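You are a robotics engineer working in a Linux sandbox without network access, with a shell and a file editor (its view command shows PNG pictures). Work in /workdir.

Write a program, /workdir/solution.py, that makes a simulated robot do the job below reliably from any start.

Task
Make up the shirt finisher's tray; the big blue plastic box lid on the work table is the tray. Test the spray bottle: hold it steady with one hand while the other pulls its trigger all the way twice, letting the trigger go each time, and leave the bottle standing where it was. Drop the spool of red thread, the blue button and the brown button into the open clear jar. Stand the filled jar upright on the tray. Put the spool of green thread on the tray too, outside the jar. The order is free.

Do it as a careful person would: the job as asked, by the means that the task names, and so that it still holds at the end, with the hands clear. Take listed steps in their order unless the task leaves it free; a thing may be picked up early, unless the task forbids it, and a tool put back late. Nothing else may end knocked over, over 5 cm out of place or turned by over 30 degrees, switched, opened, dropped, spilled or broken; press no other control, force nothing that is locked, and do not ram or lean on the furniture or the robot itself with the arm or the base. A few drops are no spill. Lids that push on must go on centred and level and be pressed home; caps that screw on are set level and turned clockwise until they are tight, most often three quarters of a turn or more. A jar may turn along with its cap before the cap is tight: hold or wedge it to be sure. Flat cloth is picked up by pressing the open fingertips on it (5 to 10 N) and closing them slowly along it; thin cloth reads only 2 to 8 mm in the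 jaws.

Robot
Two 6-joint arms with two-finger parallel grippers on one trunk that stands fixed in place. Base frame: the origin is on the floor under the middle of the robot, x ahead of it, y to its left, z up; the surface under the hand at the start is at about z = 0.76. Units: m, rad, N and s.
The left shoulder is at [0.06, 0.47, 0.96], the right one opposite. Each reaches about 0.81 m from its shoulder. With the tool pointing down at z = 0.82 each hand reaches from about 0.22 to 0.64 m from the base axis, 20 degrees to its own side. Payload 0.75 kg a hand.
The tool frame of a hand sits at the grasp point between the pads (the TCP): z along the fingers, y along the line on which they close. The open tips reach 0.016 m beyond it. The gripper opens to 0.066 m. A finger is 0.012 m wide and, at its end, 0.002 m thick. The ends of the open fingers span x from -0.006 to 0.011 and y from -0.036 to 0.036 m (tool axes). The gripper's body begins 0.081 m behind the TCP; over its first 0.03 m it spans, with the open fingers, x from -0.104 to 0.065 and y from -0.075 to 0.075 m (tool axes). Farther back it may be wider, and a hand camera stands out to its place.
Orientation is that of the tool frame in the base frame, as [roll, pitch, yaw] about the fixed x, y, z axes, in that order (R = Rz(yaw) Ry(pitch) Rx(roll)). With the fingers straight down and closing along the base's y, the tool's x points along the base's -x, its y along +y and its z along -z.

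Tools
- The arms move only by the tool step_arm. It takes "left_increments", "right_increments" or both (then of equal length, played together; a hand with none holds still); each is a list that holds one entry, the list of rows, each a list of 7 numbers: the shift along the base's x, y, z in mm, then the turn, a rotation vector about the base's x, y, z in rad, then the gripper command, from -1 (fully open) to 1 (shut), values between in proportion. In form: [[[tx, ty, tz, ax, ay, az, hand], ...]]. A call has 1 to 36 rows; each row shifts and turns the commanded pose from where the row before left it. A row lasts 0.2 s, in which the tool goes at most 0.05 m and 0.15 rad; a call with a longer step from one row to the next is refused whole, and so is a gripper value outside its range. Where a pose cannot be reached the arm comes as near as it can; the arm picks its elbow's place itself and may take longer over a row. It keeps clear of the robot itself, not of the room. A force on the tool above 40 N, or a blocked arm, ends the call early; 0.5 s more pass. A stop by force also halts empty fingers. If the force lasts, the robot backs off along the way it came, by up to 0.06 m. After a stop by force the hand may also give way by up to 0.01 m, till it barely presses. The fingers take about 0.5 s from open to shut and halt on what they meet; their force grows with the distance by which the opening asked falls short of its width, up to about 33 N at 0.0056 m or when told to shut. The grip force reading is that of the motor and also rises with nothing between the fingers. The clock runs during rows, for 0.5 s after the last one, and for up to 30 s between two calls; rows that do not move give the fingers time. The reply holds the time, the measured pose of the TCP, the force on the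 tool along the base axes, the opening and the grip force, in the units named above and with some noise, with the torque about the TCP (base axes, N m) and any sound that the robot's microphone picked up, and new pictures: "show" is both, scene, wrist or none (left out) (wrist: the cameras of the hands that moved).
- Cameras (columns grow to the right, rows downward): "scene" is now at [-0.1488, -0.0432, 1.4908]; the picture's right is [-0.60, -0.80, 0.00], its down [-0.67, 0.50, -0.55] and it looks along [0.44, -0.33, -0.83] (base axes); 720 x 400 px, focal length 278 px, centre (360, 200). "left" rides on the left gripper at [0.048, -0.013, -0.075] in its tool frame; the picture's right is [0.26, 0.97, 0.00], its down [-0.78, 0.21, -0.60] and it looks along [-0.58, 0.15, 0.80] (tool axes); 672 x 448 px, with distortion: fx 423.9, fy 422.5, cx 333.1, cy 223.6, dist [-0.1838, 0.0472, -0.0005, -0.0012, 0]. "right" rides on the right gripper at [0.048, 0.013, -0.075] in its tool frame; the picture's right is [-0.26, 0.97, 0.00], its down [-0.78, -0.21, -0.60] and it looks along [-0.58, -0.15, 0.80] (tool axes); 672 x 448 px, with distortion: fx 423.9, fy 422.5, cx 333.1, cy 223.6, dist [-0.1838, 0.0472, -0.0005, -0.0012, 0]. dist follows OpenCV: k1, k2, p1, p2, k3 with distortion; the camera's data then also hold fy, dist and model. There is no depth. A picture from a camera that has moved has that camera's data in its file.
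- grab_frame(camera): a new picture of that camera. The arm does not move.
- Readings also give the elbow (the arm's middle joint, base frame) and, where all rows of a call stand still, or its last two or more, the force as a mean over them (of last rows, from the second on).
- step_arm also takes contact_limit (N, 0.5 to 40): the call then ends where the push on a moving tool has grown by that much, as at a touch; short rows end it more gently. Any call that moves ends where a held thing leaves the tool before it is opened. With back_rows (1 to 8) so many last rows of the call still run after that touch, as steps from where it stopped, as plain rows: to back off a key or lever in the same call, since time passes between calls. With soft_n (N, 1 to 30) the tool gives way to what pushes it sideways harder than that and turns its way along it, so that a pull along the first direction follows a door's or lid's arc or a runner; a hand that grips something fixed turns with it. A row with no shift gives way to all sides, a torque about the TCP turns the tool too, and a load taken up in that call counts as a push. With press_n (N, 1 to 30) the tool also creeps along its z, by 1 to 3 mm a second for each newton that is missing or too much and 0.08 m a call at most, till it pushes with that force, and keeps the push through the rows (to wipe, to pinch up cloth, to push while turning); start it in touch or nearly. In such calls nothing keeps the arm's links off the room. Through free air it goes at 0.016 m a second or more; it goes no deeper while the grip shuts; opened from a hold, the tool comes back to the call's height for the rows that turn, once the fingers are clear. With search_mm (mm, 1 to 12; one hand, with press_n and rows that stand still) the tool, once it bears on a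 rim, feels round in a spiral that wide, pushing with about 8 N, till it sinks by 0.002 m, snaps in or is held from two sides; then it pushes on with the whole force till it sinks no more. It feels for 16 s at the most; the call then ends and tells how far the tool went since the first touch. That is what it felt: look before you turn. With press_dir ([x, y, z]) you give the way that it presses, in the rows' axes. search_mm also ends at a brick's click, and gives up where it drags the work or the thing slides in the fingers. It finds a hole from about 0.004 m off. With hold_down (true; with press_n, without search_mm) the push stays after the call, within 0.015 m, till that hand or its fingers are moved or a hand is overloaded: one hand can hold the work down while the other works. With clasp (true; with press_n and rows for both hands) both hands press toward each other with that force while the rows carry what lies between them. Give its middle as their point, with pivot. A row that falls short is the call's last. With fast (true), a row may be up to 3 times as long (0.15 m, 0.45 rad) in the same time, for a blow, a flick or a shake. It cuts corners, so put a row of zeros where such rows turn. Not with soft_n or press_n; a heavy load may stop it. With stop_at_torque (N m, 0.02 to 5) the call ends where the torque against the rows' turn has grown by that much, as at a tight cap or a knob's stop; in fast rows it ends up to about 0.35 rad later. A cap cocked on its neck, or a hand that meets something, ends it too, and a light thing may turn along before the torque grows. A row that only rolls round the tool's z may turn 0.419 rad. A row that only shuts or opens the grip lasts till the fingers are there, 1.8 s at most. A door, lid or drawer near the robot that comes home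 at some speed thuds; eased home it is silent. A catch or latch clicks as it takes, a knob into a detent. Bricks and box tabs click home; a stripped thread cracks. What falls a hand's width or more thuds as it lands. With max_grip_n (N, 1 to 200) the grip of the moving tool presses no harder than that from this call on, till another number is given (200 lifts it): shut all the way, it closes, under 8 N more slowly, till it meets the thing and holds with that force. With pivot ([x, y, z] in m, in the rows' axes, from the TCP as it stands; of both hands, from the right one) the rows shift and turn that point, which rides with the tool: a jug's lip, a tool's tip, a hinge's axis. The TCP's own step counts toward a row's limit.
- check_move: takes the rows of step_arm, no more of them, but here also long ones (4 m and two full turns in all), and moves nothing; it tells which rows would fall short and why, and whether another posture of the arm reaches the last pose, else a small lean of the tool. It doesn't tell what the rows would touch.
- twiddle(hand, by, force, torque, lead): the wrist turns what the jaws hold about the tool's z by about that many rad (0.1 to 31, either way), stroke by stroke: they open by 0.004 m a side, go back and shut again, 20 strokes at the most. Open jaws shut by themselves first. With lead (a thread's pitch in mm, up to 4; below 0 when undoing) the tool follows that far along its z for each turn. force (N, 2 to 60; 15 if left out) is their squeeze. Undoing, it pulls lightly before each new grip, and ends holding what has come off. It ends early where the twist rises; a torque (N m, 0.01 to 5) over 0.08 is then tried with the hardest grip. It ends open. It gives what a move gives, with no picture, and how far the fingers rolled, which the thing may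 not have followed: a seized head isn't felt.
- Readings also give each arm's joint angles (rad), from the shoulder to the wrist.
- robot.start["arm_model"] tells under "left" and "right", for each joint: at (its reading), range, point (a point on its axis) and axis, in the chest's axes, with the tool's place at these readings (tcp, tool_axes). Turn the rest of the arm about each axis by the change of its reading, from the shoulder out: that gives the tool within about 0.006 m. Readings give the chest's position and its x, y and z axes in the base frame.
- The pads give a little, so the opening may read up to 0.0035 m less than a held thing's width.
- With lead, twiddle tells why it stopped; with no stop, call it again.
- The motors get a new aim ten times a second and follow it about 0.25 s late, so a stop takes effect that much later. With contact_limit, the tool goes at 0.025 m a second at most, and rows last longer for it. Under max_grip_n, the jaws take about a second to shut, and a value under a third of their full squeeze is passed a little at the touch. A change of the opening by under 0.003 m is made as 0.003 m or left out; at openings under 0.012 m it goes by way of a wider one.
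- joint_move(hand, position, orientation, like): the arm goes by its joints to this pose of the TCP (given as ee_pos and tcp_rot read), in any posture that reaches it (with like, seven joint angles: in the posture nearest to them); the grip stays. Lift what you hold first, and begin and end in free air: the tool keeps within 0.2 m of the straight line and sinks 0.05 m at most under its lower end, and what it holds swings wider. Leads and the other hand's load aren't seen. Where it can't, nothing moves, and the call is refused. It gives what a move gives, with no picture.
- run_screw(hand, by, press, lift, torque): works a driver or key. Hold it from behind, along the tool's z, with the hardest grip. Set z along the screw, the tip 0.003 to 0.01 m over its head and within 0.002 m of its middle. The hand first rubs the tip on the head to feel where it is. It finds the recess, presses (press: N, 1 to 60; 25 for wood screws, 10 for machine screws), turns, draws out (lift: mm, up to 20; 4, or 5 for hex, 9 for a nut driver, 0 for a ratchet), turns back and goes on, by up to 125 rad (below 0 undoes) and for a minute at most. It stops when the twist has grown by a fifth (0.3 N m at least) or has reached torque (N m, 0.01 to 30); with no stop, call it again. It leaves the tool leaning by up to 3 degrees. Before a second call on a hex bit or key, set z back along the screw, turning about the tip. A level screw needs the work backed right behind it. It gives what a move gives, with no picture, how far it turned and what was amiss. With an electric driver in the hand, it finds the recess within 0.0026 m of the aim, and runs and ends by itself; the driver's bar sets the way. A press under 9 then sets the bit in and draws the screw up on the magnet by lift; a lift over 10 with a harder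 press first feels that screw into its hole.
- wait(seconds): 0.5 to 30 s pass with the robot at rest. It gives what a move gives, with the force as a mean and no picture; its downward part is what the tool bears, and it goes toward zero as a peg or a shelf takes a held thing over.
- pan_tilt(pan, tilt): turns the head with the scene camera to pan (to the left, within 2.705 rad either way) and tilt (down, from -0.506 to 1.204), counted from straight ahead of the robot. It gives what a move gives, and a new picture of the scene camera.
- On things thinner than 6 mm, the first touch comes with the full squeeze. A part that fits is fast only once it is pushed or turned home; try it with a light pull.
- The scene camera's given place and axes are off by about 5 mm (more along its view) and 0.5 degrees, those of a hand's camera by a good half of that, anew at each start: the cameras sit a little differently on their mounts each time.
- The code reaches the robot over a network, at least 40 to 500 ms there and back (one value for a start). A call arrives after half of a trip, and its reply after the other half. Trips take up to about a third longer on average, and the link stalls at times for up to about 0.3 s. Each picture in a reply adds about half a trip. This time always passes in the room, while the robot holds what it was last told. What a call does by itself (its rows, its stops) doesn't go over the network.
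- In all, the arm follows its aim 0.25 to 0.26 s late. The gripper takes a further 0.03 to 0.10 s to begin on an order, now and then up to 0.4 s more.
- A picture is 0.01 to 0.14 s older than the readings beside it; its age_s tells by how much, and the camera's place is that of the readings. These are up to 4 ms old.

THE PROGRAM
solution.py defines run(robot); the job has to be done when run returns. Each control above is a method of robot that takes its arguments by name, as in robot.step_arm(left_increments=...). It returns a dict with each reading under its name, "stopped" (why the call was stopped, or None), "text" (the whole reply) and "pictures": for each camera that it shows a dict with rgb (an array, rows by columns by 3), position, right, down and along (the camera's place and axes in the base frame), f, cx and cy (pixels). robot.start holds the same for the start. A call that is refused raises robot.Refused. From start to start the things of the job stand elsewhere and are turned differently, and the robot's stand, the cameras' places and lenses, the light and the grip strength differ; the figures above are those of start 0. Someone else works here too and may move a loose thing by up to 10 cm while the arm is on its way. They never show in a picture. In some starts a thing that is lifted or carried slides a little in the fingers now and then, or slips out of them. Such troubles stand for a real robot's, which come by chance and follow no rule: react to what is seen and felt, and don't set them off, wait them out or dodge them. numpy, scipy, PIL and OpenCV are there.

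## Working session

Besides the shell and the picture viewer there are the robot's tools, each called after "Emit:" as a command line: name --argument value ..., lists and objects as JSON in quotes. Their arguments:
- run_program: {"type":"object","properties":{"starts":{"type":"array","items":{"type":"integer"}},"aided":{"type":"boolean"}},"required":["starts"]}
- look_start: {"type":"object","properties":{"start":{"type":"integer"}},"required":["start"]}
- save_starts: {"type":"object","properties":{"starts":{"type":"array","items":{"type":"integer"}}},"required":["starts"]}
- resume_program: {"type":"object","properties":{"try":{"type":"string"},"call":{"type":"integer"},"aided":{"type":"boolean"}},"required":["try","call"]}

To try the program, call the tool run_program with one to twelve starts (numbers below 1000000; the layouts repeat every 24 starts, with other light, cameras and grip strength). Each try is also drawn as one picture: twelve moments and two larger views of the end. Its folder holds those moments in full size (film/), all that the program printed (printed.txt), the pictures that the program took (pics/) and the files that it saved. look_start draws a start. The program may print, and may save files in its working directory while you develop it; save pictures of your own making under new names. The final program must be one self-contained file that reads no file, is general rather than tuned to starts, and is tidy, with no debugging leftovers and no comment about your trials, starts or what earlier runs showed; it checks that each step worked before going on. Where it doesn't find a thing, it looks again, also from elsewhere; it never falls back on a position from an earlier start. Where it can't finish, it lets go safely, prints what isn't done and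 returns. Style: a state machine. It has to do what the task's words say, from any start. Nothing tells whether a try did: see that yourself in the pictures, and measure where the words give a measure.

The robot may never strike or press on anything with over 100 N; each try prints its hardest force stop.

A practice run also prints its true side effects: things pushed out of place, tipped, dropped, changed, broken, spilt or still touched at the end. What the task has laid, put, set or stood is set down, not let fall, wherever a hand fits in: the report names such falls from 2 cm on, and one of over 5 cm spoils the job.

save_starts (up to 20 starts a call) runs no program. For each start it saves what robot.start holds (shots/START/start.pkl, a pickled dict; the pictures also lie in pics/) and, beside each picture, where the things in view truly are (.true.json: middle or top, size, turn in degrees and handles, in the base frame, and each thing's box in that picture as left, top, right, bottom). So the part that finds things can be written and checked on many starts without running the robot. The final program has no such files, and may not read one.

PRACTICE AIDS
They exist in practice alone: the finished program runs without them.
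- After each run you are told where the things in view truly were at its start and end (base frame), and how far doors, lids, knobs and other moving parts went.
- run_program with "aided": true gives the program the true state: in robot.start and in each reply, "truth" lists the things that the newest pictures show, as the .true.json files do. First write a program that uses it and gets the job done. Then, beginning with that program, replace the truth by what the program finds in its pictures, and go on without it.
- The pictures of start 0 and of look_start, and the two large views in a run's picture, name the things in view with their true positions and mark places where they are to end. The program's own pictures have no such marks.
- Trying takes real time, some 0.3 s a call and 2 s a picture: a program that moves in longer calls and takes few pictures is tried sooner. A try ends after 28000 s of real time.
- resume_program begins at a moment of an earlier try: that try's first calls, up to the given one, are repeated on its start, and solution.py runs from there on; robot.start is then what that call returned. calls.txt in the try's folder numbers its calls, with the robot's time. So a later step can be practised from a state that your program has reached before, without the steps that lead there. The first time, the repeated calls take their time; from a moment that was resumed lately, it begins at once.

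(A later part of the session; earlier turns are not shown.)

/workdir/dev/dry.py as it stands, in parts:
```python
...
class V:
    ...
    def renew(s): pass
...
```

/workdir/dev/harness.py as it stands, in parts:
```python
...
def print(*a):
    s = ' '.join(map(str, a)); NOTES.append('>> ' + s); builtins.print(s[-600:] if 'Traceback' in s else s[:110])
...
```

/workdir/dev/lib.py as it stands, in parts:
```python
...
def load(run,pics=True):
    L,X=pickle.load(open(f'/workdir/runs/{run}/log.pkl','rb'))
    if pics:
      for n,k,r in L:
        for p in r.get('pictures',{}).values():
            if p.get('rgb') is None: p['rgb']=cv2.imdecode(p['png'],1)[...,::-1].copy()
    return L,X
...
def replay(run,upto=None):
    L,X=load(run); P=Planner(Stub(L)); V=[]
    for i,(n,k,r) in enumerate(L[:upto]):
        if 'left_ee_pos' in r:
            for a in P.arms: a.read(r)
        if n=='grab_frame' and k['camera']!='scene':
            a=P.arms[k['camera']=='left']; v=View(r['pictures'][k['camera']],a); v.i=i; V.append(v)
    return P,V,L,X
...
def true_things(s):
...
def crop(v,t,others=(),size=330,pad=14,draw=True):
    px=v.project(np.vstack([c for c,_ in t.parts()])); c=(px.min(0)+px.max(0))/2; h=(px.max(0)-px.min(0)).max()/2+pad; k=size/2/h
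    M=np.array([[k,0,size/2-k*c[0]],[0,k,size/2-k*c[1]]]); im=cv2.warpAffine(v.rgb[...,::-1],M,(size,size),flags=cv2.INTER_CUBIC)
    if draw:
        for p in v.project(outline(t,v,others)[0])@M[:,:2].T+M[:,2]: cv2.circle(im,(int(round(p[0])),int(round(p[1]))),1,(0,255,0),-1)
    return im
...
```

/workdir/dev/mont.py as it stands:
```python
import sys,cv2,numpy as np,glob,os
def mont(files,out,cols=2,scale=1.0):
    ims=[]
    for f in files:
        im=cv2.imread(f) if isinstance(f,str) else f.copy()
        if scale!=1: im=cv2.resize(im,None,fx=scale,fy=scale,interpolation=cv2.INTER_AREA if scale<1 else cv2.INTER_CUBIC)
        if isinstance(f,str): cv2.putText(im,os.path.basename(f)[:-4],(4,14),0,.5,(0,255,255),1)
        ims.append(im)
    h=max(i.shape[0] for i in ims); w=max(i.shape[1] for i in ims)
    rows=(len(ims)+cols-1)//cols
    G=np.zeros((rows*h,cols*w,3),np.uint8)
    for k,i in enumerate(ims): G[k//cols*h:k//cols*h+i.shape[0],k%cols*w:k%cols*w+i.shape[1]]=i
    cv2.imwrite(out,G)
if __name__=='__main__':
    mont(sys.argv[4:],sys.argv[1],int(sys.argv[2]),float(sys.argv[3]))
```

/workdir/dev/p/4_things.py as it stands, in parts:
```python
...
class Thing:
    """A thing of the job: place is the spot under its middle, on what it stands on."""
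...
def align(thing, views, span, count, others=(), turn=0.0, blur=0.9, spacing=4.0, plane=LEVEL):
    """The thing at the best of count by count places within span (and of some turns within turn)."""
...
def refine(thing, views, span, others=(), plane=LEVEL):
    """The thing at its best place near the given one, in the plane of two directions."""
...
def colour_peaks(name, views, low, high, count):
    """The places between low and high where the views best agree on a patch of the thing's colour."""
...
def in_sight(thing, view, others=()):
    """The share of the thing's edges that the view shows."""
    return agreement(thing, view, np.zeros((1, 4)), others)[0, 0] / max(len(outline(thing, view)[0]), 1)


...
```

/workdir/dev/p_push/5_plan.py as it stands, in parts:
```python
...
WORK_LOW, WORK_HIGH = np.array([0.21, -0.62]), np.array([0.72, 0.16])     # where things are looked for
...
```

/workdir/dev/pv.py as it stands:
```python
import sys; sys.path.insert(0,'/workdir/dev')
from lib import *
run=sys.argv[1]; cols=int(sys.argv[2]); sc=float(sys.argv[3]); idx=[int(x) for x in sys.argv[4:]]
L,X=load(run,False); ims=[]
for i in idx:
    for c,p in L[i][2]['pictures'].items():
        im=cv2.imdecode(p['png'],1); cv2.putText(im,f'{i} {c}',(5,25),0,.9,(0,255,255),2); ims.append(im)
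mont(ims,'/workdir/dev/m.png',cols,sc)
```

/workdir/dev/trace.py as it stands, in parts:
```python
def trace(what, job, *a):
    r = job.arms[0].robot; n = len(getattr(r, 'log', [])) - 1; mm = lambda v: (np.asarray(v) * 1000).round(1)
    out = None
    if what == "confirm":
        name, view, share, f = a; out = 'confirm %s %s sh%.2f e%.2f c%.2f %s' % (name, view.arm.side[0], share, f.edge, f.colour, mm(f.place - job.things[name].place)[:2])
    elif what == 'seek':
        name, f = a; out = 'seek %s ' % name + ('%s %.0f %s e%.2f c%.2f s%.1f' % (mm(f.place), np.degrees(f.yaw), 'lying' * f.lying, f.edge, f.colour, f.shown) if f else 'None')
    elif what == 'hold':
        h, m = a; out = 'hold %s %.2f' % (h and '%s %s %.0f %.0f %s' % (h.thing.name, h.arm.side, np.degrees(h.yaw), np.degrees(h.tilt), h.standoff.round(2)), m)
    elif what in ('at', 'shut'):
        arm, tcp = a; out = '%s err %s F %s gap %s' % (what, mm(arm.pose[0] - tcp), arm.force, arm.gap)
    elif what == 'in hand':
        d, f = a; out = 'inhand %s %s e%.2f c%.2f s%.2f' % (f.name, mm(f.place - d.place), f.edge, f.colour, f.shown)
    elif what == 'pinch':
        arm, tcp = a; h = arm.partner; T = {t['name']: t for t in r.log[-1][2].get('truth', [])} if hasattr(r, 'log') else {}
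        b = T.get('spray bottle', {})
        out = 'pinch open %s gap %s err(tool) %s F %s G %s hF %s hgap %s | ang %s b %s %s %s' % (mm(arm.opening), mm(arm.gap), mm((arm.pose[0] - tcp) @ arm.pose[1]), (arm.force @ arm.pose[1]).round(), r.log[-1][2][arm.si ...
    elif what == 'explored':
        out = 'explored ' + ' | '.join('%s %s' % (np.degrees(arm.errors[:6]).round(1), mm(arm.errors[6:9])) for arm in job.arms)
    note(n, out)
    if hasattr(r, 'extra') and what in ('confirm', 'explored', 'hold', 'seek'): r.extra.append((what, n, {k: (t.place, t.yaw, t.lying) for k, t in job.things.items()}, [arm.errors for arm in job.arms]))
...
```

```bash
cd /workdir; grep -h "pinch\|STOPPED\|>>" runs/013_start2/notes.txt | cut -c1-170 | sed -n 6,50p; python3 dev/pv.py 013_start2 3 .75 65 74 76 119 121 173; python3 - <<E
import sys; sys.path.insert(0,'dev')
from lib import *
L,X=load('013_start2',False)
for i in (75,77,122,123): print(i,L[i][1],'\n',L[i][2]['text'][:900])
E
```

```text
174 pinch open 62.0 gap 63.8 err(tool) [-0.4 -1.6  0.6] F [-3. 16. -5.] G 0.6 hF [-12.  11.   4.] hgap 57.5 | ang -0.0 b [0.406, -0.055, 0.86] -175.0 1
175 pinch open 58.0 gap 58.7 err(tool) [-0.8  0.3  0.7] F [-3.  9. -3.] G 10.3 hF [-12.   8.   4.] hgap 57.4 | ang 5.2 b [0.405, -0.055, 0.86] -174.0 1
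176 STOPPED stopped in row 1 (right hand): the held thing left the tool; the commanded pose is now the measured one
>> spray test: the right arm stopped in row 1 (right hand): the held thing left the tool; the commanded pose is now the measured one
218 pinch open 62.0 gap 63.0 err(tool) [ 0.1 -0.4  1.1] F [-4. 14. -5.] G 4.3 hF [-4.  7.  5.] hgap 57.7 | ang 0.4 b [0.402, -0.053, 0.86] -170.0 0
219 STOPPED stopped in row 1 (right hand): the held thing left the tool; the commanded pose is now the measured one
>> spray test: the right arm stopped in row 1 (right hand): the held thing left the tool; the commanded pose is now the measured one
260 pinch open 62.0 gap 63.7 err(tool) [-0.1  0.5  0.9] F [-2. 15. -6.] G 0.4 hF [-12.  10.   4.] hgap 56.5 | ang -0.0 b [0.385, -0.03, 0.86] -178.0 0
261 pinch open 58.0 gap 59.4 err(tool) [-0.9  1.8  1.2] F [-1. 13. -5.] G 10.2 hF [-11.  10.   4.] hgap 56.5 | ang 4.6 b [0.384, -0.03, 0.86] -178.0 0
262 pinch open 54.0 gap 55.8 err(tool) [-1.1  2.2  0.9] F [-2. 16. -7.] G 11.2 hF [-12.  10.   5.] hgap 56.4 | ang 9.8 b [0.383, -0.03, 0.86] -178.0 0
263 pinch open 50.0 gap 53.5 err(tool) [-0.8  1.9  0.8] F [-2. 16. -7.] G 20.6 hF [-12.  10.   5.] hgap 56.3 | ang 13.7 b [0.383, -0.03, 0.86] -177.0 0
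264 pinch open 46.0 gap 51.1 err(tool) [-0.4  2.2  1.5] F [-2. 16. -5.] G 31.2 hF [-11.   8.   4.] hgap 56.2 | ang 19.2 b [0.383, -0.03, 0.86] -176.0 1
265 pinch open 42.0 gap 51.0 err(tool) [-1.   1.8  1.5] F [-2. 16. -5.] G 30.8 hF [-11.   8.   4.] hgap 56.2 | ang 19.2 b [0.383, -0.03, 0.86] -176.0 1
266 pinch open 30.0 gap 51.0 err(tool) [-1.   1.8  1.5] F [-2. 16. -6.] G 30.8 hF [-11.   8.   4.] hgap 56.2 | ang 19.3 b [0.383, -0.03, 0.86] -176.0 1
268 pinch open 56.0 gap 57.5 err(tool) [-0.6  1.1  2.4] F [ -1. -14.   8.] G 10.9 hF [-11.   9.   6.] hgap 55.9 | ang 7.0 b [0.384, -0.029, 0.86] -177.0 1
269 pinch open 61.0 gap 61.8 err(tool) [0.2 0.  1.8] F [ -1. -12.   6.] G 5.4 hF [-9.  6.  4.] hgap 55.9 | ang 1.4 b [0.384, -0.029, 0.86] -177.0 1
270 pinch open 66.0 gap 66.0 err(tool) [ 1.9 -0.3  1.2] F [  5. -17.   8.] G 0.7 hF [-9.  7.  4.] hgap 55.9 | ang -0.0 b [0.384, -0.029, 0.86] -177.0 1
>> spray test: the trigger did not go to its stop (opening 0.051 m)
305 pinch open 62.0 gap 62.8 err(tool) [ 1.1 -0.1  1.2] F [-1.  5. -5.] G 3.4 hF [-13.  12.   4.] hgap 57.4 | ang -0.0 b [0.385, -0.029, 0.86] -177.0 1
306 STOPPED stopped in row 1 (right hand): the held thing left the tool; the commanded pose is now the measured one
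>> spray test: the right arm stopped in row 1 (right hand): the held thing left the tool; the commanded pose is now the measured one
>> spray test: it is no longer where it was
>> Not done: spray test
>> cpu 47
75 {'right_increments': [[[1.360253342033213, 2.482428404435466, 1.094973646080133, 0.0018610646822790845, -0.0056166239796223184, -0.001938035426946087, -1.0], [-0.43454025374534133, 2.9963794213715422, -0.5061194405169278, 9.005085421002228e-05, -0.00012571686283243953, -3.080314531299698e-05, -1.0], [-0.6943537924748999, 4.791889774463376, -0.808932982620858, 0.00012224391309246838, -0.00010327641703868044, -7.027212346299161e-05, -1.0], [-0.9221005733390797, 6.371138162756279, -1.07468351891582, 0.00011940685901331361, 5.577000682110981e-05, -0.00013471905245817533, -1.0], [-1.0110079204798117, 6.995266037237602, -1.1789190278574946, 7.160839469993103e-05, 0.0003266553871740585, -0.000204337575957232, -1.0], [-0.9196631348981077, 6.372159799773486, -1.0730268984161517, 0.0002039357802763457, -0.0003661525588251627, -6.330331514876577e-05, -1.0], [-0.6909879379001782, 4.793299945933943, -0.8066458239309737, 0.00017144236514737556, -0.0003699670178689616, -3.2530025444983396e-05, -1.0], [-0.43176608117401205, 2.997541171397944, -0.5042347558121829, 0.00010605772492349148, -0.00023067672504186116, -2.1824933256504543e-05, -1.0], [-0.2627915471611342, 1.825349320361075, -0.3069775938058239, 6.412968900413475e-05, -0.00014021760653822288, -1.3848062703081802e-05, -1.0]]], 'contact_limit': 22.0} 
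 t: 228.0
left_ee_pos: [0.4296, -0.0516, 0.9383]
left_tcp_rot: [-2.716, 1.341, 1.82]
left_ft_force: [-11.5, 9.0, 3.4]
left_moment: [0.08, -0.09, 0.15]
left_finger_gap: 0.0578
left_grasp_force: 19.6
left_joint angles: [0.681, 0.815, 0.0, 1.251, 1.614, 1.038, -1.93]
left_elbow: [0.261, 0.3069, 1.1229]
right_ee_pos: [0.374, -0.0643, 0.954]
right_tcp_rot: [2.875, 1.365, -1.623]
right_ft_force: [-12.1, -9.8, 4.0]
right_moment: [0.17, 0.01, 0.41]
right_finger_gap: 0.066
right_grasp_force: 0.0
right_joint angles: [0.541, 0.496, 0.0, 1.815, -1.503, -1.201, 0.904]
right_elbow: [0.2271, -0.37, 1.1958]
right joints allow a turn about the tool's z of: [2.094, -3.84]
chest position: [-0.0, -0.0001, 0.9601]
chest axes: [[1.0, 0.0, 0.0], [0.0, 1.0, 0.0], [0.0, 0.0, 1.0]]
head pan, tilt: [-0.442, 0.764]
77 {'right_increments': [[[0.0, 0.0, 0.0, 0.0, 0.0, 0.0, -0.8787878787878787]]], 'max_grip_n': 200} 
 t: 230.1
left_ee_pos: [0.4299, -0.0514, 0.9384]
left_tcp_rot: [-2.711, 1.34, 1.825]
left_ft_force: [-5.1, 5.3, 0.2]
left_mean force: [-11.07, 9.71, 3.61]
left_moment: [-0.11, 0.0, 0.12]
left_finger_gap: 0.0578
left_grasp_force: 19.6
left_joint angles: [0.681, 0.815, 0.0, 1.251, 1.614, 1.038, -1.929]
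left_elbow: [0.261, 0.3069, 1.1229]
right_ee_pos: [0.3751, -0.0636, 0.9541]
right_tcp_rot: [2.881, 1.365, -1.622]
right_ft_force: [2.5, 1.3, -0.7]
right_mean force: [-9.83, -7.98, 3.75]
right_moment: [0.2, 0.02, 0.15]
right_finger_gap: 0.0616
right_grasp_force: 5.4
right_joint angles: [0.543, 0.496, 0.0, 1.815, -1.499, -1.196, 0.904]
right_elbow: [0.2271, -0.3691, 1.1959]
right joints allow a turn about the tool's z of: [2.094, -3.84]
chest position: [-0.0, -0.0001, 0.9601]
chest axes: [[1.0, 0.0, 0.0], [0.0, 1.0, 0.0], [0.0, 0.0, 1.0]]
head pan, tilt: [-0.442, 0.764]
stopped in row 1 (right 
122 {'right_increments': [[[0.7894679834576368, -0.3045837906923421, -0.1752163921330263, -0.001293465161428697, 0.0016594634104757293, 0.00027604161481011534, -0.8787878787878787]]], 'max_grip_n': 200} 
 t: 331.0
left_ee_pos: [0.4272, -0.0504, 0.937]
left_tcp_rot: [-2.691, 1.344, 1.84]
left_ft_force: [-13.1, 12.5, 4.9]
left_moment: [0.11, -0.05, -0.09]
left_finger_gap: 0.058
left_grasp_force: 19.9
left_joint angles: [0.682, 0.812, 0.0, 1.267, 1.625, 1.044, -1.943]
left_elbow: [0.261, 0.307, 1.1231]
right_ee_pos: [0.3722, -0.0632, 0.9545]
right_tcp_rot: [2.951, 1.361, -1.562]
right_ft_force: [-15.5, -10.4, 2.4]
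right_moment: [0.14, 0.11, -0.09]
right_finger_gap: 0.0628
right_grasp_force: 4.1
right_joint angles: [0.55, 0.48, 0.0, 1.836, -1.489, -1.176, 0.885]
right_elbow: [0.2231, -0.3701, 1.199]
right joints allow a turn about the tool's z of: [2.094, -3.84]
chest position: [-0.0, -0.0001, 0.9601]
chest axes: [[1.0, 0.0, 0.0001], [0.0, 1.0, 0.0], [-0.0001, 0.0, 1.0]]
head pan, tilt: [-0.442, 0.764]
123 {'right_increments': [[[1.0142001406647783, -0.3928804515666573, -0.2264211628369983, -0.0016542678253666926, 0.0020493378462984216, 0.00036749632389343766, -0.7575757575757573]]], 'max_grip_n': 200} 
 t: 332.5
left_ee_pos: [0.4268, -0.0507, 0.9371]
left_tcp_rot: [-2.679, 1.344, 1.853]
left_ft_force: [-5.2, 5.6, -0.5]
left_moment: [-0.1, 0.02, 0.21]
left_finger_gap: 0.0578
left_grasp_force: 19.5
left_joint angles: [0.682, 0.812, 0.0, 1.265, 1.625, 1.044, -1.939]
left_elbow: [0.261, 0.307, 1.1231]
right_ee_pos: [0.3745, -0.0628, 0.9546]
right_tcp_rot: [2.929, 1.365, -1.59]
right_ft_force: [-1.8, -0.5, -0.6]
right_moment: [-0.09, -0.13, -0.3]
right_finger_gap: 0.0568
right_grasp_force: 8.9
right_joint angles: [0.548, 0.485, 0.0, 1.827, -1.487, -1.18, 0.89]
right_elbow: [0.225, -0.3702, 1.1971]
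right joints allow a turn about the tool's z of: [2.094, -3.84]
chest position: [-0.0001, -0.0001, 0.9601]
chest axes: [[1.0, 0.0, 0.0001], [0.0, 1.0, 0.0], [-0.0001, 0.0, 1.0]]
head pan, tilt: [-0.442, 0.764]
stopped in row 1 (right hand): the held thing left the tool; the commanded pose is now th
```

View /workdir/dev/m.png

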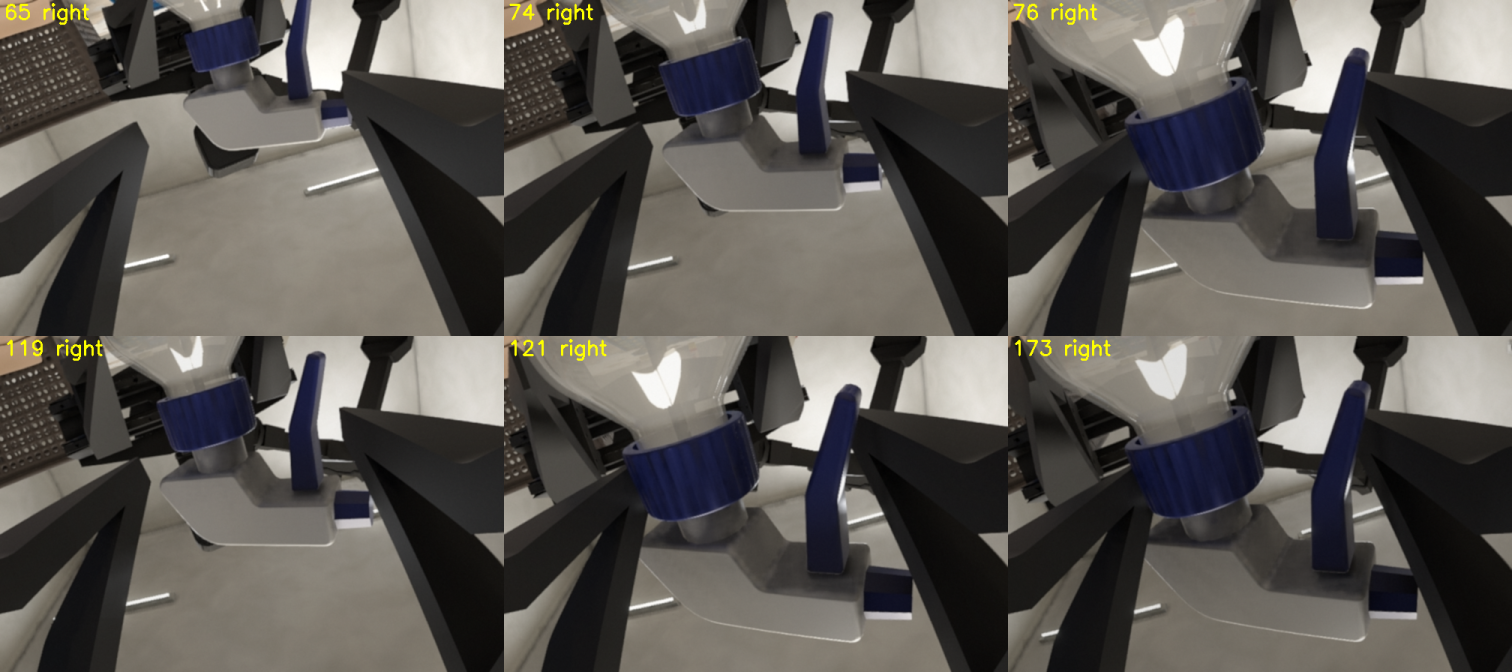

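```bash
cd /workdir; grep -h "pinch\|STOPPED\|>>\|hold \|inhand" runs/013_start4/notes.txt | cut -c1-170 | head -50; python3 - <<E
import sys; sys.path.insert(0,'dev')
from lib import *
ims=[]
for s in (2,4):
    L,X=load('013_start%d'%s,False)
    for i,(n,k,r) in enumerate(L):
        T={t['name']:t for t in r.get('truth',[])}
        if n=='grab_frame' and T.get('spray trigger',{}).get('now',0)>5:
            for c,p in r['pictures'].items():
                im=cv2.imdecode(p['png'],1); cv2.putText(im,f"s{s} {i} {c} {T['spray trigger']['now']}",(5,25),0,.9,(0,255,255),2); ims.append(im)
mont(ims,'dev/m.png',2,1)
E
```

```text
>> looking: not found: bottle
101 hold bottle left -105 75 [-0.45  0.64  1.46 -1.43  1.28  2.06] 2.96
116 inhand sprayer [-0.4 -0.1 -3.1] e1.18 c0.48 s0.93
119 inhand sprayer [-0.4 -0.1 -2.6] e1.10 c0.55 s0.96
123 pinch open 62.0 gap 63.1 err(tool) [-0.3 -0.1  0.9] F [-0.  9. -5.] G 3.7 hF [-14.  13.   5.] hgap 57.8 | ang -0.0 b [0.411, -0.06, 0.86] -180.0 0
124 pinch open 58.0 gap 59.7 err(tool) [-0.5 -0.5  0.7] F [-2.  3. -3.] G 7.8 hF [-14.  15.   5.] hgap 57.8 | ang 4.5 b [0.411, -0.061, 0.86] -180.0 0
125 pinch open 54.0 gap 56.2 err(tool) [-0.3  0.4  1. ] F [-0. 14. -7.] G 10.9 hF [-15.  14.   5.] hgap 57.8 | ang 9.4 b [0.411, -0.061, 0.86] -180.0 1
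126 pinch open 50.0 gap 53.6 err(tool) [-0.4  0.4  0.9] F [ 0. 18. -6.] G 17.5 hF [-14.  13.   4.] hgap 57.8 | ang 12.8 b [0.41, -0.061, 0.86] -179.0 1
127 pinch open 46.0 gap 52.4 err(tool) [-0.3 -0.4  0.9] F [-1. 18. -6.] G 28.4 hF [-13.  13.   4.] hgap 57.8 | ang 15.0 b [0.411, -0.061, 0.86] -179.0 1
128 pinch open 42.0 gap 52.4 err(tool) [-0.9 -0.8  0.8] F [-1. 18. -6.] G 29.1 hF [-14.  12.   4.] hgap 57.8 | ang 15.1 b [0.411, -0.061, 0.86] -179.0 1
129 pinch open 30.0 gap 52.4 err(tool) [-0.9 -0.8  0.8] F [-1. 18. -6.] G 28.2 hF [-13.  13.   4.] hgap 57.8 | ang 15.1 b [0.411, -0.061, 0.86] -179.0 1
131 pinch open 56.9 gap 58.9 err(tool) [-0.4 -1.7  1.1] F [  2. -17.   8.] G 11.3 hF [-13.  11.   4.] hgap 57.8 | ang 5.2 b [0.412, -0.061, 0.86] -179.0 1
132 pinch open 61.5 gap 62.7 err(tool) [ 2.5 -1.   1. ] F [ -1. -15.   4.] G 4.7 hF [-14.  12.   4.] hgap 57.8 | ang 0.6 b [0.412, -0.061, 0.86] -179.0 0
133 pinch open 66.0 gap 65.7 err(tool) [ 3.2 -0.7  1.7] F [  3. -17.   6.] G 0.0 hF [-14.  12.   3.] hgap 57.8 | ang -0.0 b [0.412, -0.061, 0.86] -179.0 0
>> spray test: the trigger did not go to its stop (opening 0.052 m)
149 hold bottle left -120 75 [-0.44  0.96  0.85 -1.3   1.58  1.82] 2.91
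156 STOPPED stopped in row 6 (left hand): the force on the tool changed by as much as was asked; the commanded pose now lies on the row's line, as far along as the tool g
>> spray test: the left hand touched something on its way
165 hold bottle left -90 75 [-0.53  0.43  1.85 -1.71  1.    2.25] 3.10
180 inhand sprayer [ 1.6  0.2 -3.7] e0.98 c0.48 s0.91
186 inhand sprayer [ 1.7  0.2 -2.4] e0.75 c0.54 s0.95
189 pinch open 62.0 gap 63.1 err(tool) [ 0.7 -0.6  0.2] F [-1.  6. -5.] G 5.1 hF [-5.  7.  4.] hgap 56.6 | ang 0.5 b [0.412, -0.061, 0.86] -179.0 0
190 pinch open 58.0 gap 60.0 err(tool) [1.5 0.5 0.2] F [ 0. 16. -6.] G 8.0 hF [-6.  6.  3.] hgap 56.6 | ang 4.7 b [0.411, -0.062, 0.86] -179.0 0
191 pinch open 54.0 gap 56.6 err(tool) [ 1.   1.3 -0.1] F [-0. 15. -5.] G 12.2 hF [-5.  5.  4.] hgap 56.6 | ang 9.1 b [0.41, -0.062, 0.86] -178.0 0
192 pinch open 50.0 gap 54.0 err(tool) [0.9 1.9 0.3] F [-0. 17. -4.] G 17.6 hF [-6.  6.  4.] hgap 56.2 | ang 12.8 b [0.41, -0.062, 0.86] -177.0 1
193 pinch open 46.0 gap 52.4 err(tool) [0.6 0.9 0.1] F [ 0. 17. -7.] G 27.9 hF [-5.  5.  4.] hgap 56.2 | ang 15.2 b [0.41, -0.062, 0.86] -177.0 1
194 pinch open 42.0 gap 52.4 err(tool) [0.5 1.  0.3] F [ 0. 18. -5.] G 28.3 hF [-4.  4.  4.] hgap 56.2 | ang 15.3 b [0.41, -0.062, 0.86] -177.0 1
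195 pinch open 30.0 gap 52.4 err(tool) [0.5 1.  0.3] F [-0. 17. -4.] G 27.8 hF [-5.  5.  4.] hgap 56.2 | ang 15.3 b [0.41, -0.062, 0.86] -177.0 1
197 pinch open 56.9 gap 59.3 err(tool) [ 0.8 -1.2  0.3] F [ -3. -16.   6.] G 9.6 hF [-9.  8.  4.] hgap 56.2 | ang 4.8 b [0.411, -0.06, 0.861] -177.0 1
198 pinch open 61.5 gap 62.7 err(tool) [ 3.2 -0.3  1. ] F [ -2. -15.   4.] G 5.7 hF [-7.  8.  5.] hgap 56.2 | ang 0.7 b [0.411, -0.06, 0.861] -177.0 1
199 pinch open 66.0 gap 66.1 err(tool) [ 3.2 -1.5  0.6] F [  3. -17.   7.] G 0.0 hF [-8.  8.  5.] hgap 56.2 | ang -0.0 b [0.411, -0.06, 0.861] -177.0 1
>> spray test: the trigger did not go to its stop (opening 0.052 m)
216 hold bottle left -90 75 [-0.53  0.43  1.85  1.43 -1.   -0.89] 3.99
231 inhand sprayer [-0.3 -0.1 -2.5] e0.94 c0.57 s0.93
237 inhand sprayer [-0.2 -0.  -4.9] e0.88 c0.40 s0.96
241 pinch open 62.0 gap 63.5 err(tool) [ 0.5 -0.2  0.8] F [-4. 12. -4.] G 5.3 hF [-10.  12.   5.] hgap 56.6 | ang 0.5 b [0.41, -0.061, 0.86] -177.0 0
242 pinch open 58.0 gap 60.0 err(tool) [-0.4  0.9  0.8] F [-3. 15. -4.] G 7.0 hF [-10.  12.   5.] hgap 56.6 | ang 5.0 b [0.409, -0.061, 0.86] -177.0 0
243 pinch open 54.0 gap 56.6 err(tool) [-0.8  1.2  0.2] F [-3. 17. -4.] G 11.0 hF [-10.  10.   4.] hgap 56.6 | ang 9.5 b [0.408, -0.061, 0.86] -176.0 0
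244 pinch open 50.0 gap 54.0 err(tool) [-0.2  1.4  0.8] F [-3. 17. -4.] G 20.7 hF [-10.  10.   4.] hgap 56.6 | ang 13.0 b [0.408, -0.061, 0.86] -176.0 0
245 pinch open 46.0 gap 52.1 err(tool) [0.3 1.3 1.5] F [-3. 18. -3.] G 26.9 hF [-10.  10.   5.] hgap 56.6 | ang 16.5 b [0.409, -0.061, 0.86] -175.0 1
246 pinch open 42.0 gap 52.1 err(tool) [-0.3  0.9  1.6] F [-5. 18. -2.] G 27.1 hF [-10.   9.   4.] hgap 56.6 | ang 16.4 b [0.409, -0.061, 0.86] -175.0 1
247 pinch open 30.0 gap 52.1 err(tool) [-0.3  0.9  1.6] F [-3. 18. -3.] G 27.8 hF [-10.  10.   4.] hgap 56.6 | ang 16.4 b [0.409, -0.061, 0.86] -175.0 1
249 pinch open 56.7 gap 58.9 err(tool) [-0.5 -1.5  1.1] F [ -1. -16.   7.] G 12.1 hF [-9.  9.  4.] hgap 56.2 | ang 6.2 b [0.411, -0.059, 0.86] -176.0 0
250 pinch open 61.4 gap 63.1 err(tool) [ 2.2 -1.4  0.7] F [ -0. -14.   5.] G 7.6 hF [-10.  10.   4.] hgap 56.2 | ang 1.2 b [0.411, -0.059, 0.86] -176.0 0
251 pinch open 66.0 gap 66.1 err(tool) [ 3.3 -1.4  0.3] F [  6. -17.   6.] G 0.1 hF [-10.  10.   5.] hgap 56.2 | ang -0.0 b [0.41, -0.059, 0.86] -176.0 0
>> spray test: the trigger did not go to its stop (opening 0.052 m)
267 hold bottle left -105 75 [-0.43  0.61  1.53  1.71 -1.29 -1.05] 3.99
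284 inhand sprayer [-0.4  0.1 -2.5] e0.99 c0.56 s0.97
286 inhand sprayer [-0.3  0.1 -3.5] e0.80 c0.41 s0.97
289 pinch open 62.0 gap 63.5 err(tool) [ 0.5 -0.4  0.7] F [ -4.   9. -13.] G 4.9 hF [-12.  12.   4.] hgap 57.0 | ang 0.7 b [0.404, -0.043, 0.86] 159.0 0
```

View /workdir/dev/m.png

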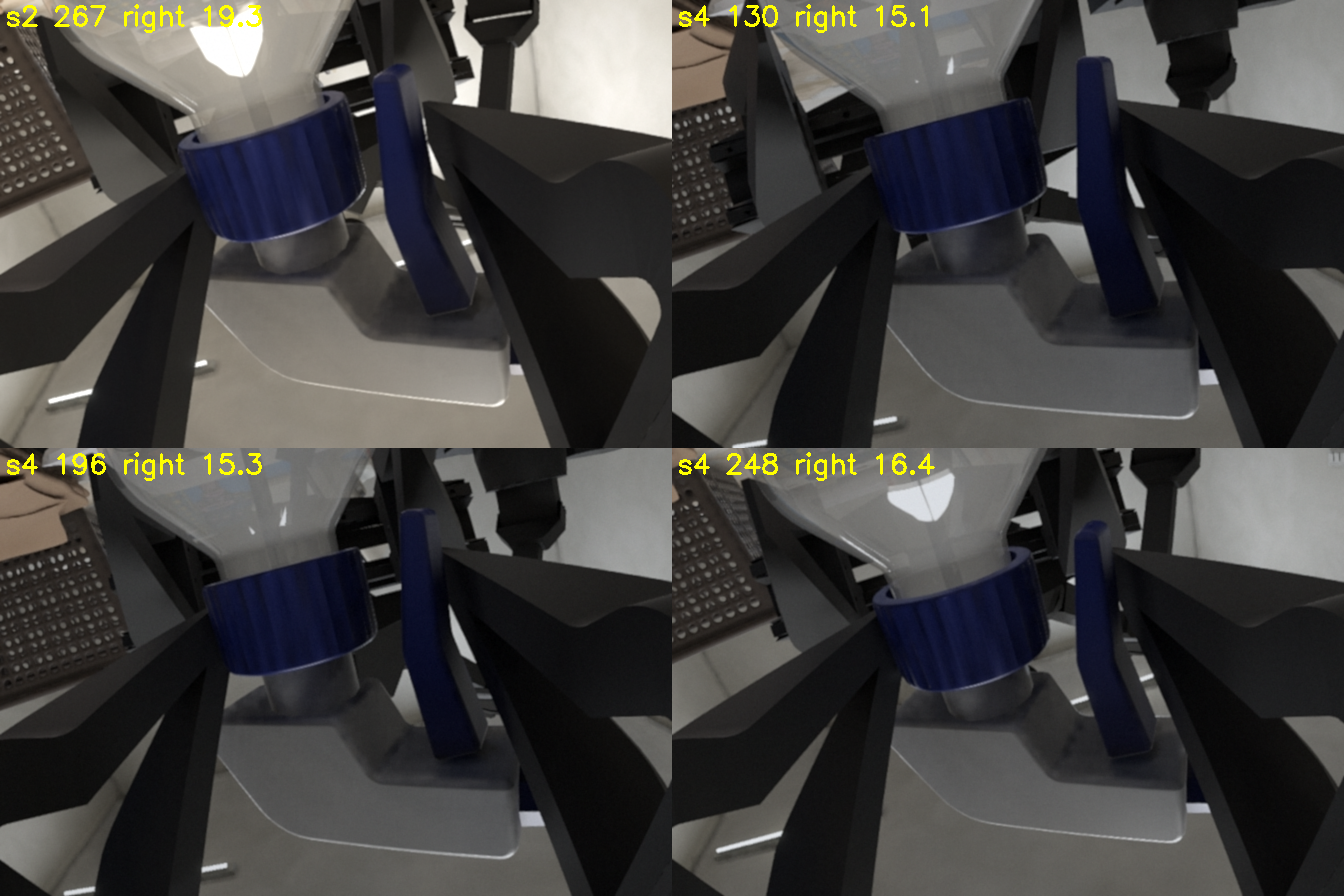

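```bash
cd /workdir; cat > dev/t28.py <<'E'
import sys; sys.path.insert(0,'/workdir/dev')
from lib import *
# calls at which the true bottle pose changes
run=sys.argv[1]; L,X=load(run,False); last=None
for i,(n,k,r) in enumerate(L):
    T={t['name']:t for t in r.get('truth',[])}
    if 'spray bottle' not in T: continue
    b=T['spray bottle']; now=np.r_[np.array(b['centre'])*1000,(b['yaw']+360)%360,b['tilt']]
    if last is not None and np.abs(now-last).max()>1.6:
        g=r if 'left_ee_pos' in r else {}
        print(i,n,[x[:2] for x in k if 'incr' in x],[len(v[0]) for x,v in k.items() if 'incr' in x],now.round(),(now-last).round(),'gaps',g.get('left_finger_gap'),g.get('right_finger_gap'),[x for x in k if 'incr' not in x])
    if last is None or np.abs(now-last).max()>1.6: last=now
E
for s in 4 19; do python3 dev/t28.py 013_start$s | cut -c1-160; done; grep -h "seek\|explored" runs/013_start4/notes.txt | cut -c1-150|head -20; grep -h "hold \|>>\| at \|shut\|confirm bottle\|inhand" runs/013_start19/notes.txt | cut -c1-130
```

```text
131 step_arm ['ri'] [1] [412. -61. 860. 181.   1.] [ 2. -1.  0.  1.  1.] gaps 0.0578 0.0589 ['max_grip_n']
135 step_arm ['ri'] [12] [410. -62. 860. 181.   1.] [-2. -1.  0.  0.  0.] gaps 0.0578 0.0657 []
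137 step_arm ['le'] [1] [410. -60. 860. 180.   0.] [ 0.  2.  0. -1. -1.] gaps 0.0608 0.0657 []
178 step_arm ['ri'] [36] [411. -62. 860. 181.   0.] [ 1. -2.  0.  1.  0.] gaps 0.057 0.0657 []
192 step_arm ['ri'] [1] [410. -62. 860. 183.   1.] [-1.  0.  0.  2.  1.] gaps 0.0562 0.054 ['max_grip_n']
197 step_arm ['ri'] [1] [411. -60. 861. 183.   1.] [1. 2. 1. 0. 0.] gaps 0.0562 0.0593 ['max_grip_n']
204 step_arm ['le'] [1] [409. -61. 860. 183.   0.] [-2. -1. -1.  0. -1.] gaps 0.0631 0.0661 []
245 step_arm ['ri'] [1] [409. -61. 860. 185.   1.] [0. 0. 0. 2. 1.] gaps 0.0566 0.0521 ['max_grip_n']
249 step_arm ['ri'] [1] [411. -59. 860. 184.   0.] [ 2.  2.  0. -1. -1.] gaps 0.0562 0.0589 ['max_grip_n']
253 step_arm ['ri'] [12] [407. -59. 861. 184.   3.] [-4.  0.  1.  0.  3.] gaps 0.0562 0.0661 []
255 step_arm ['le'] [1] [406. -55. 860. 184.   0.] [-1.  4. -1.  0. -3.] gaps 0.0593 0.0661 []
258 step_arm ['le'] [10] [403. -42. 860. 159.   0.] [ -3.  13.   0. -25.   0.] gaps 0.0661 0.0661 []
290 step_arm ['ri'] [1] [403. -43. 860. 161.   1.] [ 0. -1.  0.  2.  1.] gaps 0.0566 0.0597 ['max_grip_n']
324 step_arm ['le'] [8] [405. -43. 860. 161.   1.] [2. 0. 0. 0. 0.] gaps 0.0574 0.0661 ['max_grip_n']
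334 step_arm ['ri'] [9] [408. -40. 861. 153.   2.] [ 3.  3.  1. -8.  1.] gaps 0.0559 0.0661 ['contact_limit']
338 step_arm ['ri'] [2] [407. -39. 861. 151.   3.] [-1.  1.  0. -2.  1.] gaps 0.0555 0.0657 []
345 step_arm ['ri'] [1] [404. -41. 861. 152.   2.] [-3. -2.  0.  1. -1.] gaps 0.0555 0.0464 ['max_grip_n']
347 step_arm ['ri'] [3] [402. -41. 861. 152.   2.] [-2.  0.  0.  0.  0.] gaps 0.0555 0.035 ['max_grip_n']
350 step_arm ['ri'] [1] [400. -42. 861. 151.   3.] [-2. -1.  0. -1.  1.] gaps 0.0559 0.0543 ['max_grip_n']
351 step_arm ['ri'] [1] [399. -44. 862. 152.   3.] [-1. -2.  1.  1.  0.] gaps 0.06 0.0593 ['max_grip_n']
353 step_arm ['ri'] [12] [392. -50. 864. 152.  10.] [-7. -6.  2.  0.  7.] gaps 0.0566 0.0593 []
354 step_arm ['ri'] [1] [390. -51. 864. 152.  10.] [-2. -1.  0.  0.  0.] gaps 0.0559 0.0623 []
360 step_arm ['le'] [1] [392. -50. 864. 152.   9.] [ 2.  1.  0.  0. -1.] gaps 0.0627 0.0661 []
362 step_arm ['le'] [10] [407. -41. 860. 156.   0.] [15.  9. -4.  4. -9.] gaps 0.0657 0.0661 []
80 step_arm ['ri'] [9] [ 410. -264.  860.  187.    0.] [ 0. -4.  0.  7.  0.] gaps 0.0661 0.0661 ['contact_limit']
82 step_arm ['ri'] [3] [ 411. -264.  871.  187.    1.] [ 1.  0. 11.  0.  1.] gaps 0.0661 0.0574 []
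84 step_arm ['ri'] [4] [ 411. -226.  862.  192.    4.] [ 0. 38. -9.  5.  3.] gaps 0.0661 0.0383 []
85 step_arm ['ri'] [1] [ 409. -229.  861.  192.    2.] [-2. -3. -1.  0. -2.] gaps 0.0661 0.0458 []
86 step_arm ['ri'] [1] [ 408. -231.  860.  192.    1.] [-1. -2. -1.  0. -1.] gaps 0.0661 0.0528 []
140 step_arm ['ri'] [9] [ 403. -230.  860.  178.    1.] [ -5.   1.   0. -14.   0.] gaps 0.0661 0.0661 ['contact_limit']
142 step_arm ['ri'] [8] [ 405. -229.  861.  177.    2.] [ 2.  1.  1. -1.  1.] gaps 0.0661 0.0583 ['max_grip_n']
143 step_arm ['ri'] [4] [ 403. -231.  868.  177.    2.] [-2. -2.  7.  0.  0.] gaps 0.0661 0.0583 []
145 step_arm ['ri'] [3] [ 406. -258.  868.  177.    2.] [  3. -27.   0.   0.   0.] gaps 0.0661 0.0583 []
146 step_arm ['ri'] [8] [ 412. -258.  864.  177.    2.] [ 6.  0. -4.  0.  0.] gaps 0.0661 0.0583 ['press_n', 'press_dir']
147 step_arm ['ri'] [8] [ 412. -258.  861.  177.    1.] [ 0.  0. -3.  0. -1.] gaps 0.0661 0.0583 ['press_n', 'press_dir']
149 step_arm ['ri'] [1] [ 412. -264.  860.  169.    1.] [ 0. -6. -1. -8.  0.] gaps 0.0661 0.0612 []
175 step_arm ['ri'] [9] [ 412. -270.  860.  186.    1.] [ 0. -6.  0. 17.  0.] gaps 0.0661 0.0661 ['contact_limit']
176 step_arm ['ri'] [8] [ 414. -268.  861.  186.    2.] [2. 2. 1. 0. 1.] gaps 0.0661 0.0577 ['max_grip_n']
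177 step_arm ['ri'] [4] [ 412. -269.  872.  186.    3.] [-2. -1. 11.  0.  1.] gaps 0.0661 0.0577 []
179 step_arm ['ri'] [4] [ 412. -228.  874.  186.    2.] [ 0. 41.  2.  0. -1.] gaps 0.0661 0.0577 []
180 step_arm ['ri'] [8] [ 412. -227.  861.  186.    2.] [  0.   1. -13.   0.   0.] gaps 0.0661 0.0577 ['press_n', 'press_dir']
184 step_arm ['ri'] [1] [ 410. -227.  861.  186.    1.] [-2.  0.  0.  0. -1.] gaps 0.0661 0.0661 []
185 step_arm ['ri'] [10] [ 405. -226.  860.  177.    0.] [-5.  1. -1. -9. -1.] gaps 0.0661 0.0658 []
201 step_arm ['ri'] [9] [ 401. -222.  860.  162.    1.] [ -4.   4.   0. -15.   1.] gaps 0.0661 0.0661 ['contact_limit']
202 step_arm ['ri'] [8] [ 405. -221.  860.  160.    1.] [ 4.  1.  0. -2.  0.] gaps 0.0661 0.0583 ['max_grip_n']
203 step_arm ['ri'] [4] [ 402. -221.  869.  160.    2.] [-3.  0.  9.  0.  1.] gaps 0.0661 0.0583 []
205 step_arm ['ri'] [4] [ 408. -257.  871.  161.    2.] [  6. -36.   2.   1.   0.] gaps 0.0661 0.0583 []
206 step_arm ['ri'] [8] [ 413. -257.  861.  161.    0.] [  5.   0. -10.   0.  -2.] gaps 0.0661 0.0583 ['press_n', 'press_dir']
208 step_arm ['ri'] [1] [ 413. -257.  860.  158.    0.] [ 0.  0. -1. -3.  0.] gaps 0.0661 0.0612 []
50 seek tray [ 618.2 -217.6  760. ] 0  e1.49 c0.32 s6.5
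50 seek bottle None
50 seek jar [ 412.  -181.4  760. ] 0  e0.93 c0.00 s11.0
50 seek red spool [322.9 -92.1 760. ] 0  e1.41 c0.34 s12.4
50 seek green spool [ 260.4 -113.2  760. ] 0  e1.49 c0.59 s13.2
50 seek blue button [ 283.5 -222.6  760. ] 0  e2.06 c0.58 s12.1
50 seek brown button [ 356.  -303.5  760. ] 0  e2.00 c0.47 s12.6
50 explored [-0.8 -0.2  0.1  2.   0.1  0.4] [-0.9 -0.8 -1.2] | [ 1.1 -0.3  0.2 -3.1 -0.   1. ] [-2.1 -0.7  4.6]
74 seek bottle None
101 seek bottle [411.8 -59.5 760. ] 208  e1.10 c0.59 s3.1
214 seek tray None
267 seek bottle [405.8 -45.1 760. ] 187  e1.37 c0.54 s0.9
310 seek tray None
388 seek tray None
50 confirm bottle r sh0.93 e1.48 c0.50 [-1.  -0.2]
52 hold None -inf
52 hold bottle right 120 85 [-0.08  0.88  1.21  1.16  2.03 -2.22] 2.59
52 hold bottle right -60 -85 [-0.01  0.89  1.22  1.2   1.97  0.93] 3.21
52 hold bottle right -60 -85 [-0.01  0.78  1.46  1.15  1.92  0.81] 3.49
52 hold bottle right -45 -75 [0.11 0.74 1.29 0.99 2.01 0.88] 3.43
52 hold bottle right -60 70 [ 1.19  0.73  1.18 -0.96  2.01  2.18] 3.73
57 confirm bottle r sh0.74 e1.50 c0.74 [0.1 0.1]
>> spray test: the right hand touched something on its way
66 confirm bottle r sh1.00 e1.37 c0.52 [ 0.4 -0.9]
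68 hold None -inf
68 hold bottle right 120 75 [-0.06  0.76  1.23  1.06  1.96 -2.18] 3.13
68 hold bottle left -90 75 [-0.73  0.62  1.49 -1.72  0.82  2.08] 3.86
68 hold bottle right 135 65 [ 0.14  0.76  1.04  0.93  2.02 -2.1 ] 3.67
68 hold bottle right 135 65 [ 0.15  0.61  1.31  0.9   1.94 -2.2 ] 3.61
68 hold bottle right -45 80 [ 1.31  0.64  1.59 -1.1   1.86  2.34] 4.22
74 confirm bottle r sh0.73 e1.34 c0.63 [0.2 0.2]
77 confirm bottle r sh0.76 e1.50 c0.57 [0.1 0.1]
79 confirm bottle r sh0.74 e1.36 c0.47 [-0.3 -0.3]
80 at err [-0.4  0.1 -0.7] F [ 5.8 14.5 -8.5] gap 0.0661
81 shut err [ 0.  -0.6 -0.7] F [ 4.82  9.78 -3.22] gap 0.0574
83 inhand bottle [1.6 0.  0. ] e0.98 c0.30 s0.86
83 inhand bottle [ 2.3 -0.7  2.1] e0.98 c0.30 s0.86
>> spray test: the right arm stopped in row 4 (right hand): the held thing left the tool; the commanded pose is now the measured o
97 confirm bottle r sh0.99 e1.16 c0.51 [ -3.3 -10. ]
97 hold None -inf
97 hold bottle right -60 -70 [-0.07  0.71  1.25  0.98  1.94  0.96] 3.72
100 confirm bottle r sh0.34 e1.33 c0.88 [ 1.  -1.7]
>> bottle: the right hand touched something on its way
108 confirm bottle r sh0.87 e1.36 c0.51 [ 0.  -2.1]
108 hold None -inf
108 hold bottle right -60 -70 [-0.08  0.71  1.25  0.98  1.94  0.96] 3.85
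111 confirm bottle r sh0.34 e1.36 c0.86 [1.  0.1]
>> bottle: the right hand touched something on its way
120 confirm bottle r sh1.00 e1.45 c0.45 [0.  1.9]
120 hold None -inf
120 hold bottle right -60 -80 [-0.1   0.83  1.23  1.08  2.01  0.91] 4.28
124 confirm bottle r sh0.31 e1.49 c0.85 [-0.3 -0.2]
>> bottle: the right hand touched something on its way
130 confirm bottle r sh0.47 e1.60 c0.68 [ 1.9 -4.1]
130 hold None -inf
130 hold bottle right 105 70 [-0.16  0.48  1.65  1.05  1.72 -2.24] 4.33
133 confirm bottle r sh0.67 e1.49 c0.52 [-1.5 -0.3]
136 confirm bottle r sh0.62 e1.38 c0.44 [0.6 0.1]
139 confirm bottle r sh0.59 e1.03 c0.19 [-0.4 -0.1]
141 at err [-0.3  0.2  0.6] F [ 1.5 -1.9  6. ] gap 0.0661
142 shut err [-0.1  0.7  0.7] F [ 0.16 -1.6   6.8 ] gap 0.0583
144 inhand bottle [2.1 5.7 0. ] e0.25 c0.26 s0.65
144 inhand bottle [ 2.1  6.  -2.7] e0.44 c0.25 s0.70
148 at err [ 1.6 -1.5  1.2] F [ 4.51 -0.49  7.59] gap 0.0583
155 confirm bottle r sh1.00 e0.89 c0.20 [-0.4 -2.5]
157 confirm bottle r sh1.00 e0.70 c0.14 [-1.  -2.3]
157 hold None -inf
157 hold bottle right 120 65 [-0.04  0.65  1.24  0.95  1.9  -2.12] 4.57
157 hold bottle right -75 -65 [-0.03  0.43  1.65 -2.09 -1.59 -2.15] 4.22
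157 hold bottle right 120 85 [-0.01  0.76  1.45  1.16  1.93 -2.32] 5.15
157 hold bottle right -45 -75 [0.1  0.75 1.28 0.98 2.02 0.88] 4.47
157 hold bottle right 135 -70 [ 1.28  0.52  1.61 -1.01  1.77 -0.87] 4.53
>> spray test: it is no longer where it was
165 confirm bottle r sh0.75 e1.42 c0.81 [-2.1  3.5]
165 hold None -inf
165 hold bottle right 105 85 [-0.17  0.67  1.65  1.2   1.82 -2.39] 3.64
165 hold bottle right 120 75 [ 0.01  0.76  1.24  1.1   1.9  -2.15] 4.72
165 hold bottle right -60 -85 [-0.01  0.77  1.46  1.15  1.92  0.81] 5.96
165 hold bottle right -45 -75 [0.11 0.74 1.29 0.98 2.01 0.88] 5.69
165 hold bottle right -45 70 [ 1.28  0.51  1.59 -1.01  1.78  2.25] 4.89
169 confirm bottle r sh0.75 e1.22 c0.53 [0.3 0.3]
172 confirm bottle r sh0.78 e0.98 c0.56 [0.7 0.6]
174 confirm bottle r sh0.77 e1.23 c0.36 [-0.8 -0.6]
175 at err [-0.9 -0.6  0.7] F [0.6 5.2 3.8] gap 0.0661
176 shut err [-0.6 -0.4  0.9] F [-2.03 -0.56  4.18] gap 0.0577
178 inhand bottle [-1.2  3.4  0. ] e0.32 c0.08 s0.62
178 inhand bottle [ 9.  -6.8  6.5] e0.74 c0.26 s0.64
181 at err [-1.   0.3  0.9] F [-2.09 -2.56  7.7 ] gap 0.0577
192 confirm bottle r sh0.67 e1.41 c0.56 [-4.7 -6.8]
192 hold bottle right 90 70 [-0.21  0.25  2.03  1.17  1.5  -2.3 ] 4.22
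196 confirm bottle r sh0.66 e1.59 c0.61 [ 0.5 -0. ]
198 confirm bottle r sh0.62 e1.52 c0.53 [0. 0.]
200 confirm bottle r sh0.61 e1.20 c0.35 [-0.7  0.1]
201 at err [-0.   0.3  0.4] F [-13.1  -4.6   5.6] gap 0.0661
202 shut err [1.1 1.5 0.4] F [-10.08  -3.08   5.13] gap 0.0583
204 inhand bottle [2.1 5.7 0. ] e0.52 c0.16 s0.61
204 inhand bottle [ 2.1  6.4 -0.9] e0.63 c0.26 s0.69
207 at err [2.8 0.1 0.2] F [-0.21 -0.09  7.85] gap 0.0583
214 confirm bottle r sh1.00 e1.22 c0.44 [0.2 2.8]
>> Not done: spray test
>> cpu 49
```

```bash
cd /workdir; cat > dev/t29.py <<'E'
import sys; sys.path.insert(0,'/workdir/dev')
from lib import *
run=sys.argv[1]; upto=int(sys.argv[2]); s=int(run.split('start')[1])
P,V,L,X=replay(run,upto+1); E=[x for x in X if x[0]=='explored'][0]
for a,e in zip(P.arms,E[3]): a.errors=e
for v in V: v.renew()
T=true_things(s); b=T['bottle']
print('peaks',colour_peaks('bottle',V,WORK_LOW,WORK_HIGH,6))
f=refine(b,V,.01); print(f.place,np.degrees(f.yaw),f.edge,f.colour,f.shown)
for p in colour_peaks('bottle',V,WORK_LOW,WORK_HIGH,3):
    g=sorted([align(Thing('bottle',p,y),V,.01,7,turn=.17,blur=2.,spacing=8.) for y in np.arange(16)*np.pi/8],key=lambda t:-t.match)[:2]
    print([(t.place[:2],round(np.degrees(t.yaw)),round(t.edge,2),round(t.colour,2),round(t.shown,1)) for t in g])
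ims=[crop(v,f,size=250,draw=False) for v in V if in_sight(f,v)>.3]
print([round(float(refine(f,[v],.004).edge),2) for v in V if in_sight(f,v)>.3])
mont(ims,'/workdir/dev/m.png',6,1)
E
python3 dev/t29.py 013_start4 50
```

```text
peaks [array([ 0.4055, -0.0548,  0.76  ]), array([ 0.3715, -0.0845,  0.76  ]), array([0.2993, 0.1237, 0.76  ]), array([0.5628, 0.094 , 0.76  ]), array([0.3503, 0.0217, 0.76  ])]
[ 0.4108 -0.0603  0.76  ] -152.02527007971236 1.2292408435582405 0.4874782140144674 8.673011354520817
[(array([ 0.4122, -0.0614]), 206, np.float64(1.4), np.float64(0.49), np.float64(8.7)), (array([ 0.4122, -0.0614]), 215, np.float64(1.09), np.float64(0.44), np.float64(8.7))]
[(array([ 0.3815, -0.0778]), 32, np.float64(0.22), np.float64(0.15), np.float64(8.8)), (array([ 0.3815, -0.0778]), 35, np.float64(0.2), np.float64(0.15), np.float64(8.8))]
[(array([0.3026, 0.1337]), 10, np.float64(0.21), np.float64(0.02), np.float64(4.0)), (array([0.2993, 0.1337]), 174, np.float64(0.2), np.float64(0.01), np.float64(4.1))]
[1.5, 1.18, 1.41, 1.23, 1.28, 1.5, 1.48, 1.65, 1.41, 1.35]
```

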